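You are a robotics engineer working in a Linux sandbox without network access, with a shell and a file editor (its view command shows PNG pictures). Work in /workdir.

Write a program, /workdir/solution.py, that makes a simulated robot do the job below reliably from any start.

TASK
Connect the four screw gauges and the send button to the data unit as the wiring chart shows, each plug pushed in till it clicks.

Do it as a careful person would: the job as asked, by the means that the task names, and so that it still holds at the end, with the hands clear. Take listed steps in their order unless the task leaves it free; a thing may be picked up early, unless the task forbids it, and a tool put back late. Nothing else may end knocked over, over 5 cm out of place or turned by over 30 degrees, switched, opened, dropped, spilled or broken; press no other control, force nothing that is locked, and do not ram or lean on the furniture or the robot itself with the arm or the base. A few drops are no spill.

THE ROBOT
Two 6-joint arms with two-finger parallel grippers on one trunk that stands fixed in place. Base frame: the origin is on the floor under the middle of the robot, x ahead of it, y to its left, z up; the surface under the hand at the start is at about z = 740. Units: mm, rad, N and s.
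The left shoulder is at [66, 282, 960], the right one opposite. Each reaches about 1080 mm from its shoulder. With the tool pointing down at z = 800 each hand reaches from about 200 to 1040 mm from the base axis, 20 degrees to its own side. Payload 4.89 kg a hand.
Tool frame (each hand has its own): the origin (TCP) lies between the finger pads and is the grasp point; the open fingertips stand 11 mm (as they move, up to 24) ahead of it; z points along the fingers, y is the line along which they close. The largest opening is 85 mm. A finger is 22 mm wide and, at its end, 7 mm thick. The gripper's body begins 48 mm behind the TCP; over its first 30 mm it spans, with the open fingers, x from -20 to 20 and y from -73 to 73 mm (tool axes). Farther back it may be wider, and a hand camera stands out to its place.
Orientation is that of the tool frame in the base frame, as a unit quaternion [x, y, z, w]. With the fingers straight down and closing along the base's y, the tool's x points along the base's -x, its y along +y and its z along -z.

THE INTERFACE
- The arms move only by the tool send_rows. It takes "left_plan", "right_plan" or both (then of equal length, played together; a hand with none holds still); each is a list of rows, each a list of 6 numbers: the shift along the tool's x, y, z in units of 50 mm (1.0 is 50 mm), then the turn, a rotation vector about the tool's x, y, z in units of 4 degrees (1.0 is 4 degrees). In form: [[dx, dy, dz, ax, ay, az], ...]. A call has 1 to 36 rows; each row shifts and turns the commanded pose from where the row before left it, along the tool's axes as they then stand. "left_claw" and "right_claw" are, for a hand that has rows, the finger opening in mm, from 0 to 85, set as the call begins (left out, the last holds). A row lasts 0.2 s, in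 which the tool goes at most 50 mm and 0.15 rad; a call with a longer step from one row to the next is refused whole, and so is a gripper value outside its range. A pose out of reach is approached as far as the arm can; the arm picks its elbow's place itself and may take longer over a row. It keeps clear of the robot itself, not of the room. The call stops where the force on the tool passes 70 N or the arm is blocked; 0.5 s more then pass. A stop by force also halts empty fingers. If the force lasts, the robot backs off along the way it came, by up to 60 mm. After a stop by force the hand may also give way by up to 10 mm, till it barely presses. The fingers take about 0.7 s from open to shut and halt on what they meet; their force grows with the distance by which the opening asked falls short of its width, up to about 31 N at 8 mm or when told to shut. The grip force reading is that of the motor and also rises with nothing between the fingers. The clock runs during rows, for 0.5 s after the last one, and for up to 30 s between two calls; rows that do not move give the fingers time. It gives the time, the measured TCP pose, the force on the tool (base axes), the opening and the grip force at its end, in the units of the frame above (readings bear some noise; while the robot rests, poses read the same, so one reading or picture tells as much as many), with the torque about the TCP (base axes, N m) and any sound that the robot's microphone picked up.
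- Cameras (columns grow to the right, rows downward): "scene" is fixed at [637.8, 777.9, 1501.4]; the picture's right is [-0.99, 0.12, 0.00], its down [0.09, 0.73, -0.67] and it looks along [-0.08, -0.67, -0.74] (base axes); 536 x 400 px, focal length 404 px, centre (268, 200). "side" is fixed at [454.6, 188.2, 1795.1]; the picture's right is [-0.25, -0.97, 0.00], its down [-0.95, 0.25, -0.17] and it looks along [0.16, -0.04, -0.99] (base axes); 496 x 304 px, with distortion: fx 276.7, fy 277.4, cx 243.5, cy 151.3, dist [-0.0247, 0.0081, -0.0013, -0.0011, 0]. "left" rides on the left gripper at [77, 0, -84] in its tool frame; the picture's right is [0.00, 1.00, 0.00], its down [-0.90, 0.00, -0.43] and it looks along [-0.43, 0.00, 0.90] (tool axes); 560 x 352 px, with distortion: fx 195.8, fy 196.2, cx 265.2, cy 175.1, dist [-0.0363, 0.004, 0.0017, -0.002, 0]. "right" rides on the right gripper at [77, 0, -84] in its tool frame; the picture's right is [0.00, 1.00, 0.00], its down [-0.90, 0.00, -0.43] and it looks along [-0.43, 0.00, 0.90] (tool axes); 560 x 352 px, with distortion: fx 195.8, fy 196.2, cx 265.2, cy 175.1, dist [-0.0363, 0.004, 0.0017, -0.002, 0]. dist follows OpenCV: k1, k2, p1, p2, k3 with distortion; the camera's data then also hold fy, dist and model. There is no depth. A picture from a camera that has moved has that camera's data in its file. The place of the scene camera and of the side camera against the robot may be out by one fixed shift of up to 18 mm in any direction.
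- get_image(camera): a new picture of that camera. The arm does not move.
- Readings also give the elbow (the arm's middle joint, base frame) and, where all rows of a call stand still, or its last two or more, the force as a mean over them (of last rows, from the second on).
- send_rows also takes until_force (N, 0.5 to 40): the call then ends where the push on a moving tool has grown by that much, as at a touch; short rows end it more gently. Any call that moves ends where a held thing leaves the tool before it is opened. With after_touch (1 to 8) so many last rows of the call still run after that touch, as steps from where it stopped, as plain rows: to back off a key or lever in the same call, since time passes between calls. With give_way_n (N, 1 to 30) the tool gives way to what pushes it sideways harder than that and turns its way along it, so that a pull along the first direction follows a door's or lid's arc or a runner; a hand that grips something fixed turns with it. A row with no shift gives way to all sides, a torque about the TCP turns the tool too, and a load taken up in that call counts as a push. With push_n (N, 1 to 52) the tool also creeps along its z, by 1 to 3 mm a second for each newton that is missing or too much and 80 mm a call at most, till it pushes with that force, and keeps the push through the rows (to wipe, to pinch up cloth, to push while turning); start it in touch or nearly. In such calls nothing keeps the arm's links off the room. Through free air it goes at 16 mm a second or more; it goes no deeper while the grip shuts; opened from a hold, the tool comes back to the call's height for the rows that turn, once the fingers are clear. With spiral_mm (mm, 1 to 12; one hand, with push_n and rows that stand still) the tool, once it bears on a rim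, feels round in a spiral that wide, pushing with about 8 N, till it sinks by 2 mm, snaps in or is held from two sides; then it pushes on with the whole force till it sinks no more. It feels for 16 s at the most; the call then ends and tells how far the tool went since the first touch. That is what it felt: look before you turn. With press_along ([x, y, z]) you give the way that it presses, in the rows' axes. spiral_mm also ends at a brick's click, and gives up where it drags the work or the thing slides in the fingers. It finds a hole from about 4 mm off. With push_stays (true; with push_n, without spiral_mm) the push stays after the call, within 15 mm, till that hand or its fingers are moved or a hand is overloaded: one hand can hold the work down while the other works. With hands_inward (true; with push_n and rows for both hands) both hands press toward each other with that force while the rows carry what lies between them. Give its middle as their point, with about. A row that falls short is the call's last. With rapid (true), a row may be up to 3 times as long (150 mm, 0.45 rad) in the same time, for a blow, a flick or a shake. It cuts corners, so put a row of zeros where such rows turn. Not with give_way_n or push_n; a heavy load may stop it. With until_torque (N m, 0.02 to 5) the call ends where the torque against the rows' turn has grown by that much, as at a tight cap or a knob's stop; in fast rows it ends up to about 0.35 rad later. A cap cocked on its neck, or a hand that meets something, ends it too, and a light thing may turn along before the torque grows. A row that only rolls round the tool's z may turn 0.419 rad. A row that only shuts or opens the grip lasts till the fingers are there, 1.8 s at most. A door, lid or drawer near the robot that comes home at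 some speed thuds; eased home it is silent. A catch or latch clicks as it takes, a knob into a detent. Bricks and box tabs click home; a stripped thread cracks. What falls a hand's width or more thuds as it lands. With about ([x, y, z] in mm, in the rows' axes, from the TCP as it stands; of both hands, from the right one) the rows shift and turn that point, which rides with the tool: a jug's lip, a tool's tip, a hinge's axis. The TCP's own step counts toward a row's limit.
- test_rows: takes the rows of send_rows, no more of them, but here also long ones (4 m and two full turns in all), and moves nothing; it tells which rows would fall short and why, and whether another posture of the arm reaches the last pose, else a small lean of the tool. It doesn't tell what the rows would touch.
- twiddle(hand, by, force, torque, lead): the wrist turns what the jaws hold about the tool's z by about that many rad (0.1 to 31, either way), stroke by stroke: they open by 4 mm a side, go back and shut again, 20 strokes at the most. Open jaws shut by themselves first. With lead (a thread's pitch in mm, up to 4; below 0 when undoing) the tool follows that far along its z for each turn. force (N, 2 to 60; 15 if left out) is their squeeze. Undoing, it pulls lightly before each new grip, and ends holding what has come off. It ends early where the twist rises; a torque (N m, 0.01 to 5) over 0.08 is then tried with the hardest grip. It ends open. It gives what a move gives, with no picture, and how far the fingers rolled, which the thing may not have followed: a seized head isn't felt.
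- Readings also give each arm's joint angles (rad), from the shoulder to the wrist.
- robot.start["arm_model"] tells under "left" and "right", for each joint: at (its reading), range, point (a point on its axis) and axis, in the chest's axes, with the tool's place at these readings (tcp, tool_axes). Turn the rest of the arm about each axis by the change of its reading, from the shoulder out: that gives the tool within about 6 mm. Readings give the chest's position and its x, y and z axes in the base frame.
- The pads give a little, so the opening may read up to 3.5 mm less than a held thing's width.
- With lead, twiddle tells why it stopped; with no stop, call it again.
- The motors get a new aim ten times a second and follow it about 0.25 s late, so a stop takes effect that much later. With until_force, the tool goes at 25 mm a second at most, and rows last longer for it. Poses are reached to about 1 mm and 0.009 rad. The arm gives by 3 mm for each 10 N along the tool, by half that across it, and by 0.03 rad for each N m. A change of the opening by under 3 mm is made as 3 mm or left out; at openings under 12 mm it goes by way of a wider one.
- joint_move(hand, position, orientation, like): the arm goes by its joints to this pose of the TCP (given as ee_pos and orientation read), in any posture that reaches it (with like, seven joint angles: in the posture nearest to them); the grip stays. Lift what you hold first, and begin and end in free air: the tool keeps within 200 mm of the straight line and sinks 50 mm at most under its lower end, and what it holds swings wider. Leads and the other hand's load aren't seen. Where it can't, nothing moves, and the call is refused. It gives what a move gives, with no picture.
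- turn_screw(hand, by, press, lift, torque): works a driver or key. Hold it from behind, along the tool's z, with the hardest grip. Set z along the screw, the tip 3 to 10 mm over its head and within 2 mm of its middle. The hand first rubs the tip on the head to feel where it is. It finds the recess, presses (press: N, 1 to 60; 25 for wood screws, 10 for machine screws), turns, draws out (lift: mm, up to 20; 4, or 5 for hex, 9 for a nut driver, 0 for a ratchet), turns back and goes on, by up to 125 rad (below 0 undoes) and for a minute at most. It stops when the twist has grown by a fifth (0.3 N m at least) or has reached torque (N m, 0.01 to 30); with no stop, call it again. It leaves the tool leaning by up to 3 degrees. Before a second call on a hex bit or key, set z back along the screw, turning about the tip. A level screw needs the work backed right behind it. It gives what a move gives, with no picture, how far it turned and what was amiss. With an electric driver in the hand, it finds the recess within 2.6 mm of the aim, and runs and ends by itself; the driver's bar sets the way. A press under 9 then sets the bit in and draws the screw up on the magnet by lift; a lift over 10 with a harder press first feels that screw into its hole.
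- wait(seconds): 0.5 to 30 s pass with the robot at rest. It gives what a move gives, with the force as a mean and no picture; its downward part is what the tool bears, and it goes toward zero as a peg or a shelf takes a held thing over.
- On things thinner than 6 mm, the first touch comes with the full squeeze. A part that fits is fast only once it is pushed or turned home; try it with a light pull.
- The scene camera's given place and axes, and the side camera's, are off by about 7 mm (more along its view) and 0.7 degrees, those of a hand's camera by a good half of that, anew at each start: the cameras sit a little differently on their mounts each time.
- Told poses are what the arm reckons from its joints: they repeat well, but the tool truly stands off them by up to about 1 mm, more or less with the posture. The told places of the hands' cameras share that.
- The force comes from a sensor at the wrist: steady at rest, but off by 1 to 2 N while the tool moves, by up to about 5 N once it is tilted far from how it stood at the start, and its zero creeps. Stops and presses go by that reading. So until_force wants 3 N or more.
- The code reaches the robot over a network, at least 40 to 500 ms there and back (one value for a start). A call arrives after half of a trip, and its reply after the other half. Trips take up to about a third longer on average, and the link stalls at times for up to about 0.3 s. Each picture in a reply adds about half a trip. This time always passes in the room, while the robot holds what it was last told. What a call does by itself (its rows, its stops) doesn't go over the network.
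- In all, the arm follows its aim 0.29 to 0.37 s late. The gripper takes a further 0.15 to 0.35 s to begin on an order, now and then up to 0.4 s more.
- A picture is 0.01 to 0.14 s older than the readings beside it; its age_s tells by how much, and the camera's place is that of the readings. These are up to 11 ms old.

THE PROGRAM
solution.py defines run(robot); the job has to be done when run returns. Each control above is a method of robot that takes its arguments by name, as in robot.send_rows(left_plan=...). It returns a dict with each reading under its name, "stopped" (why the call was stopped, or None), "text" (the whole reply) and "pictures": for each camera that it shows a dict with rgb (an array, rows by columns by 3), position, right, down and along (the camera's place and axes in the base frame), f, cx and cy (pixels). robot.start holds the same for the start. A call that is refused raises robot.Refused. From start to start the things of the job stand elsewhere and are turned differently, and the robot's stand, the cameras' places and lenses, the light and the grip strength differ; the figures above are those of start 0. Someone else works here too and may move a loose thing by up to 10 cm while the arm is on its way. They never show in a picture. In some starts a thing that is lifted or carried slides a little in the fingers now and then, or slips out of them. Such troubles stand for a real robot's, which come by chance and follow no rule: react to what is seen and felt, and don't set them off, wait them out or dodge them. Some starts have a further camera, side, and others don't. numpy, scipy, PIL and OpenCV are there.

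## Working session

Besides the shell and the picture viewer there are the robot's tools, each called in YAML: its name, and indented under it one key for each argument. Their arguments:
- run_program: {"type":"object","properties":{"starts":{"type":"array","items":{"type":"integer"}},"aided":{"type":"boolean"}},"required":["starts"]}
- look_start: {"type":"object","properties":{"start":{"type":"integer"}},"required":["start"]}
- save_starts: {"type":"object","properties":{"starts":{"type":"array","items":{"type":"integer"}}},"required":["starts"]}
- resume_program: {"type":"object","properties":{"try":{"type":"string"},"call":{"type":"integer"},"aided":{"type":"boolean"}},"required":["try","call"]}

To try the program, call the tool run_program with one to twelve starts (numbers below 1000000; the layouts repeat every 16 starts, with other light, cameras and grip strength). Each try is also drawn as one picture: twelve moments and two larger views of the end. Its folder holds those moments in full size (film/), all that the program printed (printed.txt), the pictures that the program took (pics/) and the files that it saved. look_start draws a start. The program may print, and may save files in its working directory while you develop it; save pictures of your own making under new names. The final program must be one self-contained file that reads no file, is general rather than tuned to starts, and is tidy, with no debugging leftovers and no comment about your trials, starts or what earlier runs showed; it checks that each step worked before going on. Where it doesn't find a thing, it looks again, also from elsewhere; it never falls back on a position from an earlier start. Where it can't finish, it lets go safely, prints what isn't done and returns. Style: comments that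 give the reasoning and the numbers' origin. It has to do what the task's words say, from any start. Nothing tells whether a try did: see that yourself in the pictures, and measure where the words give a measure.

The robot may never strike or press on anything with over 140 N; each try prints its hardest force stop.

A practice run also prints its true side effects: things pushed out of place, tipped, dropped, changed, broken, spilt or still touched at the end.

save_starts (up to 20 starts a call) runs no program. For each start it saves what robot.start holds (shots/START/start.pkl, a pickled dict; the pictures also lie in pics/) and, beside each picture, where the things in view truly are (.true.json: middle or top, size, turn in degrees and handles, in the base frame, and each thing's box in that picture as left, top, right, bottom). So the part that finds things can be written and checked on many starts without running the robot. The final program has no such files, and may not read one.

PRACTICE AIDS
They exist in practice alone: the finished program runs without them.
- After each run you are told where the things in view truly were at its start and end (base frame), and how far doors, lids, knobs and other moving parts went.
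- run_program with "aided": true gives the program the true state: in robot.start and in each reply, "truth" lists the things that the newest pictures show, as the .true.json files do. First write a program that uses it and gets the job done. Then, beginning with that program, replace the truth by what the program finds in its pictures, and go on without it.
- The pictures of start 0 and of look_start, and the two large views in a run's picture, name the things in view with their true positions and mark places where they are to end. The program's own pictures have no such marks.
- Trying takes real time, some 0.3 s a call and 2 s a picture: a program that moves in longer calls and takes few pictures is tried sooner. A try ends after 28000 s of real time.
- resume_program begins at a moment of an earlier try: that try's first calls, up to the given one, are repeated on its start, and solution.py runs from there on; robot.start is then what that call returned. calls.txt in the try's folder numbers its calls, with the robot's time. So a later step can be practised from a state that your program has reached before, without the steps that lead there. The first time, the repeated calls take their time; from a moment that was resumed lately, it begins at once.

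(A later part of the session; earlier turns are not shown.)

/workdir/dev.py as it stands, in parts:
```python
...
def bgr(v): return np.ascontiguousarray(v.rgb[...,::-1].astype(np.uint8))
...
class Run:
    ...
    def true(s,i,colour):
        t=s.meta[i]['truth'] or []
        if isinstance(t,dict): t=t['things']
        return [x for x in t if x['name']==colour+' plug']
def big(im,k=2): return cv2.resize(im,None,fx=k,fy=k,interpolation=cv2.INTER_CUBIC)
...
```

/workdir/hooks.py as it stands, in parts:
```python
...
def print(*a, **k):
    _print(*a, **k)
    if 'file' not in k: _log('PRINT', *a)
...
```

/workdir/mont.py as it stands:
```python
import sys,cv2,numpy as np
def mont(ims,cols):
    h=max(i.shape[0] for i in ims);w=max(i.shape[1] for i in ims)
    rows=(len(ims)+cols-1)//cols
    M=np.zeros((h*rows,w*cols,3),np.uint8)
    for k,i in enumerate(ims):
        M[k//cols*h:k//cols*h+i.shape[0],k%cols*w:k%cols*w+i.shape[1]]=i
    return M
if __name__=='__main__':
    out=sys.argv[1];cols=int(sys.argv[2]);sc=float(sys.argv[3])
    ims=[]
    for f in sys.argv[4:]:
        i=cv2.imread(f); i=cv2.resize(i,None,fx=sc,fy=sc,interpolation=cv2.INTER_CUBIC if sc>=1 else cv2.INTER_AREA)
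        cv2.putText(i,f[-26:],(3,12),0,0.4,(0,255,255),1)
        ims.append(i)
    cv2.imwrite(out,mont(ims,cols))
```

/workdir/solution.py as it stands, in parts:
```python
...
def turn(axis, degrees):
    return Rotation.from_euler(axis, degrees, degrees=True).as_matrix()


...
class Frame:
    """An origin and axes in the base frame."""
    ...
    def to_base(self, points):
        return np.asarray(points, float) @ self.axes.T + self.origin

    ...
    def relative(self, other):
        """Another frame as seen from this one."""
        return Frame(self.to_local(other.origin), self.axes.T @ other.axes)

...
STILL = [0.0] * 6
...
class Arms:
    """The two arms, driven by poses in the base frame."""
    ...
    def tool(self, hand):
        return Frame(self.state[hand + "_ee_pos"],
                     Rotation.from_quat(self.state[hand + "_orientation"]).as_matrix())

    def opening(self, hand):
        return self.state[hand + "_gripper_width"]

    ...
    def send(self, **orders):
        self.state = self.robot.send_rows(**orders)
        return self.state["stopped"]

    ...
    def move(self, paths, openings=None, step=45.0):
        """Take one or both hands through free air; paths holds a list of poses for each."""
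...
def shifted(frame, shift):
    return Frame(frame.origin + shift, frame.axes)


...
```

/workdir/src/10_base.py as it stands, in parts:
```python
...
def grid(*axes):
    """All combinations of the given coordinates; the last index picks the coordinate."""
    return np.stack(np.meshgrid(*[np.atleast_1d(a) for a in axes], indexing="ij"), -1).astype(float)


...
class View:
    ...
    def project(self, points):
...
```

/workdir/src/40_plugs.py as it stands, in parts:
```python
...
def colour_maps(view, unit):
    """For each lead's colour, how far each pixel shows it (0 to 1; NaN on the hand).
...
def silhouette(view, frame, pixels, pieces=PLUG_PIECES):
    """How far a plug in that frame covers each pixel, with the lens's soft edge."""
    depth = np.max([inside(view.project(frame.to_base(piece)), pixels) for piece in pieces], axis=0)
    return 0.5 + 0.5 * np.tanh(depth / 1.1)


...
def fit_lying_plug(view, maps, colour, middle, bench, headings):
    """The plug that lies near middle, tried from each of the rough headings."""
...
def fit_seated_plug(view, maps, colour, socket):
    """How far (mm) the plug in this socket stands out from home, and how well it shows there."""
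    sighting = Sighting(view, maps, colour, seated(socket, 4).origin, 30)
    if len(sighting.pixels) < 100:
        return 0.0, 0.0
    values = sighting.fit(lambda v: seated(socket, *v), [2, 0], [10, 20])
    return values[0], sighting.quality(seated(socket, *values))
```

resume_program:
  try: "011_start0"
  call: 45

```text
start 0: the program ran to its end; ended at 222 s after 102 calls; force stops 0; side effects: sg blue lead b is still touched; picture: runs/012_start0/film.png
truly, at the start (base frame, mm): red lead middle [544.0, 222.0, 743.0]; red plug middle [550.0, 476.0, 748.0], turned -92.0 degrees; red plug middle [539.0, -31.0, 748.0], turned -81.0 degrees; blue lead middle [632.0, 216.0, 743.0]; blue plug middle [631.0, 480.0, 748.0], turned -71.0 degrees; blue plug middle [633.0, -48.0, 748.0], turned -81.0 degrees; yellow lead middle [484.0, 170.0, 743.0]; yellow plug middle [494.0, 364.0, 748.0], turned -111.0 degrees; yellow plug middle [474.0, -23.0, 748.0], turned -40.0 degrees; white lead middle [667.0, 130.0, 743.0]; white plug middle [649.0, 333.0, 748.0], turned -74.0 degrees; white plug middle [684.0, -73.0, 748.0], turned -78.0 degrees; black lead middle [611.0, -237.0, 743.0]; black plug middle [586.0, -147.0, 748.0], turned 62.0 degrees; wiring chart middle [940.0, -89.0, 908.0], turned -105.0 degrees
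truly, at the end (base frame, mm): red lead middle [544.0, 222.0, 743.0]; red plug middle [550.0, 476.0, 748.0], turned -92.0 degrees; red plug middle [539.0, -31.0, 748.0], turned -81.0 degrees; blue lead middle [596.0, 140.0, 750.0]; blue plug middle [614.0, 397.0, 748.0], turned 24.0 degrees; blue plug middle [689.0, -52.0, 784.0], turned -146.0 degrees; yellow lead middle [484.0, 170.0, 743.0]; yellow plug middle [494.0, 364.0, 748.0], turned -111.0 degrees; yellow plug middle [474.0, -23.0, 748.0], turned -40.0 degrees; white lead middle [654.0, 136.0, 743.0]; white plug middle [621.0, 337.0, 748.0], turned -8.0 degrees; white plug middle [683.0, -65.0, 748.0], turned -72.0 degrees; black lead middle [611.0, -237.0, 743.0]; black plug middle [586.0, -147.0, 748.0], turned 62.0 degrees; wiring chart middle [940.0, -89.0, 908.0], turned -105.0 degrees
(0, 0, 0, 0) 5.5:3,-1,-2 6.1:4,-1,-0 6.9:7,-1,0 7.5:7,-1,0 8.3:9,-0,-1 8.6:11,-1,1 9.3:13,-1,1 12.9:8,-2,-0*SNAP*
    back pop 16.0
(0, -1.5, 0, 0) 5.1:3,-1,2 6.1:4,-1,1 6.5:6,-1,2 7.7:7,-3,2 8.1:9,-2,2 8.4:10,-3,2 9.1:12,-4,3 9.6:14,-4,4 13.3:8,-2,2*SNAP*
    back pop 16.0
(0, 1.5, 0, 0) 5.1:2,-0,-3 6.0:3,0,-3 6.5:4,0,-2 7.0:7,-2,-2 8.3:8,-2,-1 8.8:11,-3,-1 9.6:13,-3,-1 9.9:14,-3,-1 13.4:7,-2,-2*SNAP*
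    back pop 16.0
(2, 0, 0, 0) 5.5:3,-2,0 5.9:6,-5,1 6.3:8,-5,3 7.1:10,-6,3 7.2:12,-6,4 9.0:12,-5,3 9.4:13,-6,4 12.5:7,-5,2*SNAP*
    back pop 16.0
(0, 0, 5, 0) 5.4:2,1,0 5.6:4,1,2 6.3:5,1,2 7.1:7,1,3 7.3:9,1,3 7.8:11,1,4 8.1:15,1,4 8.5:17,1,5 8.8:21,1,6 9.1:24,1,6
    back None 16.0
(0, 0, -5, 0) 4.9:-0,0,0 5.2:3,-1,3 6.3:5,-0,3 7.0:5,-1,3 7.4:8,-1,3 8.4:9,-0,3 8.8:11,-1,4 9.2:13,-1,4 9.4:15,-1,4 10.0:17,-3,5 13.6:11,-2,5*SNAP*
    back pop 16.0
(0, 0, 10, 0) 5.4:2,2,1 6.3:3,1,0 6.8:5,1,0 7.0:6,1,0 7.2:8,1,1 7.5:12,1,1 7.6:16,-2,2 7.8:21,-2,4 8.0:23,-2,4
    back None 16.0
(0, 0, -10, 0) 5.8:4,0,1 6.6:5,-0,0 6.9:8,-0,1 7.0:11,-0,1 7.0:15,-1,2 7.2:18,-3,2 7.7:20,-3,3 7.8:22,-4,4 8.3:27,-4,5
    back None 16.0
(0, 0, 0, 6) 5.3:2,1,-1 6.2:4,1,-0 7.1:5,1,0 7.8:8,1,0 8.1:9,1,1 8.2:12,0,1 8.9:15,-2,1 9.3:18,-2,2 9.8:21,-2,2 9.9:21,-2,2 10.7:26,-2,3
    back None 16.0
```

```bash
cd /workdir && cat > exp1.py <<'E'


def run(robot):
    np.set_printoptions(precision=1, suppress=True, linewidth=250)
    A=Arms(robot); h='right'
    T0=A.tool(h)
    base=Frame([673.5,-49.5,805.5],T0.axes)
    tip=np.array([703.5,-49.5,785.5])
    hold=base.relative(Frame(tip,np.eye(3)))
    def pose(dx,dy,dz,pitch,yaw):
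        R=turn('z',yaw)@turn('y',pitch)
        return Frame(tip+R@(base.origin-tip)+[dx,dy,dz],R@base.axes)
    A.move({h:[pose(-15,0,0,0,0)]},step=5); robot.get_image(camera=h)
    def push(n=3,**k):
        t=A.state['t']
        s=A.send(right_plan=[STILL]*n,push_n=20,press_along=(A.tool(h).axes.T@[1,0,0]).tolist(),**k)
        return '%s dt%.1f F%s %s %s'%(A.tool(h).to_base(hold.origin)-tip,A.state['t']-t,np.array(A.state['right_wrist_force']),A.state.get('heard') or '',(s or '')[28:50])
    for (dy,dz,pitch,yaw) in [(0,0,0,0),(0,0,9,0),(0,0,-9,0),(0,3,0,0),(0,-3,0,0),(3,0,0,0),(0,5,0,0),(0,0,0,0)]:
        A.move({h:[pose(0,dy,dz,pitch,yaw)]},step=5)
        print((dy,dz,pitch,yaw))
        print('   plain',push(8), np.array(A.state['right_torque'])*100)
        if not A.state.get('heard'):
          now=0
          for a in (4,-4,8,-8):
            T=A.tool(h);p=T.to_base(hold.origin);R=turn('y',a-now);now=a
            A.move({h:[Frame(p+R@(T.origin-p),R@T.axes)]},step=5)
            if A.state.get('heard'): print('   snap on turn',a);break
            print('   rock',a,push(5), np.array(A.state['right_torque'])*100)
            if A.state.get('heard'): break
        T=A.tool(h)
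        A.move({h:[shifted(T,[-20,0,0])]},step=2)
        print('    back',A.state.get('heard'),A.opening(h)); robot.get_image(camera=h)
E
cat src/[1-6]*.py exp1.py > solution.py
```

```text
(no output)
```

resume_program:
  try: "011_start0"
  call: 45

```text
start 0: the program ran to its end; ended at 177 s after 63 calls; force stops 0; side effects: sg blue lead b is still touched; picture: runs/013_start0/film.png
truly, at the start (base frame, mm): red lead middle [544.0, 222.0, 743.0]; red plug middle [550.0, 476.0, 748.0], turned -92.0 degrees; red plug middle [539.0, -31.0, 748.0], turned -81.0 degrees; blue lead middle [632.0, 216.0, 743.0]; blue plug middle [631.0, 480.0, 748.0], turned -71.0 degrees; blue plug middle [633.0, -48.0, 748.0], turned -81.0 degrees; yellow lead middle [484.0, 170.0, 743.0]; yellow plug middle [494.0, 364.0, 748.0], turned -111.0 degrees; yellow plug middle [474.0, -23.0, 748.0], turned -40.0 degrees; white lead middle [667.0, 130.0, 743.0]; white plug middle [649.0, 333.0, 748.0], turned -74.0 degrees; white plug middle [684.0, -73.0, 748.0], turned -78.0 degrees; black lead middle [611.0, -237.0, 743.0]; black plug middle [586.0, -147.0, 748.0], turned 62.0 degrees; wiring chart middle [940.0, -89.0, 908.0], turned -105.0 degrees
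truly, at the end (base frame, mm): red lead middle [544.0, 222.0, 743.0]; red plug middle [550.0, 476.0, 748.0], turned -92.0 degrees; red plug middle [539.0, -31.0, 748.0], turned -81.0 degrees; blue lead middle [589.0, 143.0, 752.0]; blue plug middle [614.0, 399.0, 748.0], turned 12.0 degrees; blue plug middle [676.0, -50.0, 786.0], turned -9.0 degrees; yellow lead middle [484.0, 170.0, 743.0]; yellow plug middle [494.0, 364.0, 748.0], turned -111.0 degrees; yellow plug middle [474.0, -23.0, 748.0], turned -40.0 degrees; white lead middle [654.0, 136.0, 743.0]; white plug middle [621.0, 337.0, 748.0], turned -8.0 degrees; white plug middle [683.0, -65.0, 748.0], turned -72.0 degrees; black lead middle [611.0, -237.0, 743.0]; black plug middle [586.0, -147.0, 748.0], turned 62.0 degrees; wiring chart middle [940.0, -89.0, 908.0], turned -105.0 degrees
(0, 0, 0, 0)
   plain [13.2  0.2 -0.2] dt2.4 F[-16.6  -3.8   1.5] snap  [ -6.  19. -13.]
    back pop 16.0
(0, 0, 9, 0)
   plain [ 7.3 -0.1 -0.1] dt2.4 F[-18.9  -1.    3.7]   [ 2. 41. -3.]
   rock 4 [ 7.3  0.2 -0.2] dt1.8 F[-18.8  -0.7   2. ]   [-2. 43. -4.]
   rock -4 [ 8.8 -0.1  0.1] dt1.8 F[-19.2   0.    1.8]   [ 7. 46.  2.]
   rock 8 [ 8.3 -0.1 -0.5] dt1.7 F[-19.7   0.3   1.8]   [-7. 51. -1.]
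   snap on turn -8
    back pop 16.0
(0, 0, -9, 0)
   plain [ 7.9  0.3 -0.3] dt2.4 F[-21.7  -3.3   2.9]   [ 4. 27. -9.]
   rock 4 [ 9.6  0.1 -0.2] dt1.8 F[-18.5  -2.8   2.6]   [ 2. 41. -7.]
   rock -4 [11.3  0.2  1. ] dt1.8 F[-20.7  -4.    5.8]   [10. 48. -8.]
   snap on turn 8
    back pop 16.0
(0, 3, 0, 0)
   plain [12.4  0.1  0.6] dt2.4 F[-11.6  -1.7  -2.9]   [ 1. 36. -5.]
   snap on turn 4
    back pop 16.0
(0, -3, 0, 0)
   plain [ 4.8  0.3 -2.4] dt2.4 F[-18.   -1.4   4. ]   [ 2. 29. -5.]
   rock 4 [ 5.2  0.5 -2.1] dt1.8 F[-20.4  -0.6   4.5]   [-5. 40. -4.]
   rock -4 [ 4.9  0.5 -2.4] dt1.8 F[-21.2  -1.    4.5]   [ 3. 39. -3.]
   rock 8 [ 6.1  0.6 -1.2] dt1.8 F[-18.8  -0.2   7. ]   [-9. 42. -4.]
   rock -8 [ 9.8  0.1 -0. ] dt1.8 F[-20.   -4.8   8.2]   [  4.  26. -11.]
    back None 16.0
(3, 0, 0, 0)
   plain [14.3  0.2 -0.1] dt2.4 F[-11.4  -9.3   1.7] snap  [ -6.  16. -21.]
    back pop 16.0
(0, 5, 0, 0)
   plain [4.8 0.  4.3] dt2.4 F[-20.8  -0.5   3.4]   [-5. 39. -5.]
   rock 4 [4.8 0.1 4. ] dt1.8 F[-20.   -0.1   1.6]   [ 3. 47.  0.]
   rock -4 [ 4.9 -0.1  3.8] dt1.8 F[-20.2   0.2   1.7]   [ 1. 39. -1.]
   rock 8 [5.1 0.4 4. ] dt1.8 F[-19.7   0.8   1.5]   [-2. 56.  0.]
   rock -8 [13.4 -0.2  0.6] dt1.8 F[-9.2  1.5 -6.4] snap  [ 7. 44.  4.]
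    back pop 16.0
(0, 0, 0, 0)
   plain [14.1 -0.1  0.9] dt2.4 F[-10.8   0.3   1.5] snap  [-2. 18. -5.]
    back pop 16.0
```

```bash
cd /workdir && python3 - <<'E'
import glob,cv2
from mont import mont
fs=sorted(glob.glob('runs/013_start0/pics/*_right.png'));print(fs)
cv2.imwrite('v/a.png',mont([cv2.resize(cv2.imread(f)[120:300,190:340],None,fx=3.2,fy=3.2,interpolation=cv2.INTER_CUBIC) for f in fs[-9:-1]],4))
E
```

```text
['runs/013_start0/pics/060_right.png', 'runs/013_start0/pics/066_right.png', 'runs/013_start0/pics/080_right.png', 'runs/013_start0/pics/091_right.png', 'runs/013_start0/pics/097_right.png', 'runs/013_start0/pics/112_right.png', 'runs/013_start0/pics/117_right.png', 'runs/013_start0/pics/131_right.png', 'runs/013_start0/pics/136_right.png']
```

View /workdir/v/a.png

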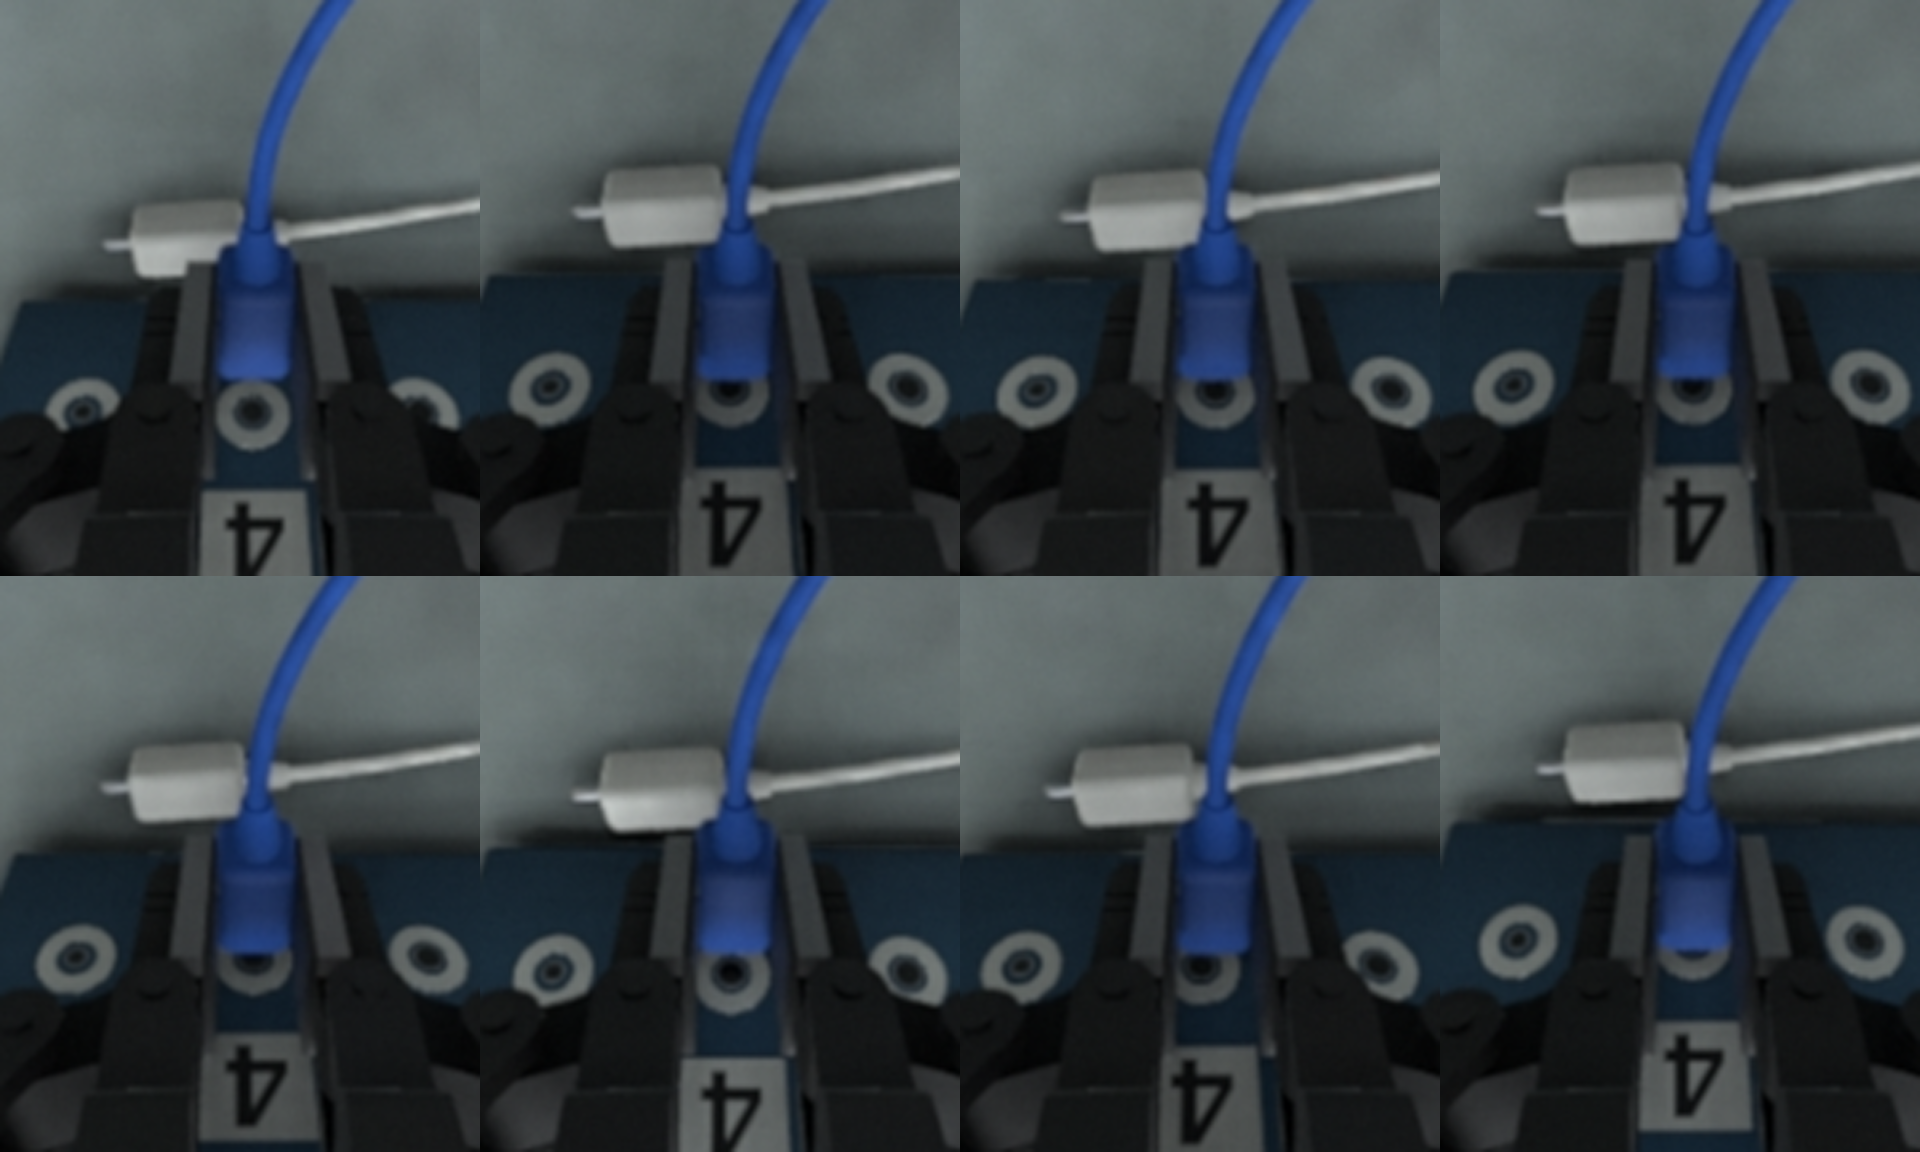

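```bash
cd /workdir && cat > t1.py <<'E'
from dev import *
R=Run('011_start0')
for i in (17,18,24,33,39):
    v=R[i];m=colour_maps(v,R.U)
    print(i,[(l.colour,*np.round(np.array(fit_seated_plug(v,m,l.colour,l.socket))*[1,100]).astype(int).tolist()) for l in R.links if l.row==OWN_ROW[R.meta[i]['hand']]])
ims=[]
for i,c in ((43,'black'),(34,'white'),(40,'white'),(46,'red')):
    v=R[i];m=colour_maps(v,R.U)
    t=min(R.true(i,c),key=lambda t:np.linalg.norm(t['centre'][:2]-v.tool.origin[:2]))
    p=fit_lying_plug(v,m,c,np.array(t['centre']),R.bench,range(0,360,20))
    u=v.project(p.frame.origin).astype(int)
    sl=np.s_[u[1]-45:u[1]+35,u[0]-30:u[0]+30]
    px=grid(np.arange(u[0]-30,u[0]+30),np.arange(u[1]-45,u[1]+35)).transpose(1,0,2)
    s=silhouette(v,p.frame,px.reshape(-1,2)).reshape(80,60)
    a=np.nan_to_num(m[c][sl])
    ims+=[big(bgr(v)[sl],6),big((np.dstack([a,a,s])*255).astype(np.uint8),6)]
    if c=='black': print(v.rgb[u[1]-25:u[1]+25,u[0],1]);print(v.rgb[u[1],u[0]-18:u[0]+18,1])
cv2.imwrite('v/a.png',mont(ims,4))
E
python3 t1.py
```

```text
17 [('red', 0, 0), ('blue', -14, 0), ('yellow', -6, 0), ('white', -45, 0)]
18 [('yellow', -3, 0), ('red', -1, 0), ('white', 6, 0), ('blue', 0, 0), ('black', 1, 41)]
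24 [('yellow', -1, 0), ('red', -2, 0), ('white', 6, 0), ('blue', 5, 86), ('black', 1, 36)]
33 [('yellow', -3, 0), ('red', 1, 0), ('white', 1, 0), ('blue', 7, 83), ('black', -9, 34)]
39 [('yellow', -3, 0), ('red', 0, 0), ('white', 1, 0), ('blue', 7, 82), ('black', -9, 34)]
[ 45.  45.  43.  38.  40.  47.  49.  48.  47.  47.  47.  46.  47.  46.  45.  46.  45.  42.  33.  32.  40.  52.  61.  64.  66.  68.  68.  67.  68.  68.  69.  68.  69.  69.  69.  70.  69.  69.  69.
  70.  70.  70.  70.  69.  77. 110. 136. 138. 132. 124.]
[120. 118. 117. 114. 112. 109. 104. 101.  97.  85.  59.  52.  62.  66.  66.  67.  66.  66.  68.  66.  66.  66.  65.  65.  64.  60.  49.  47.  64.  80.  86.  86.  87.  91.  97. 102.]
```

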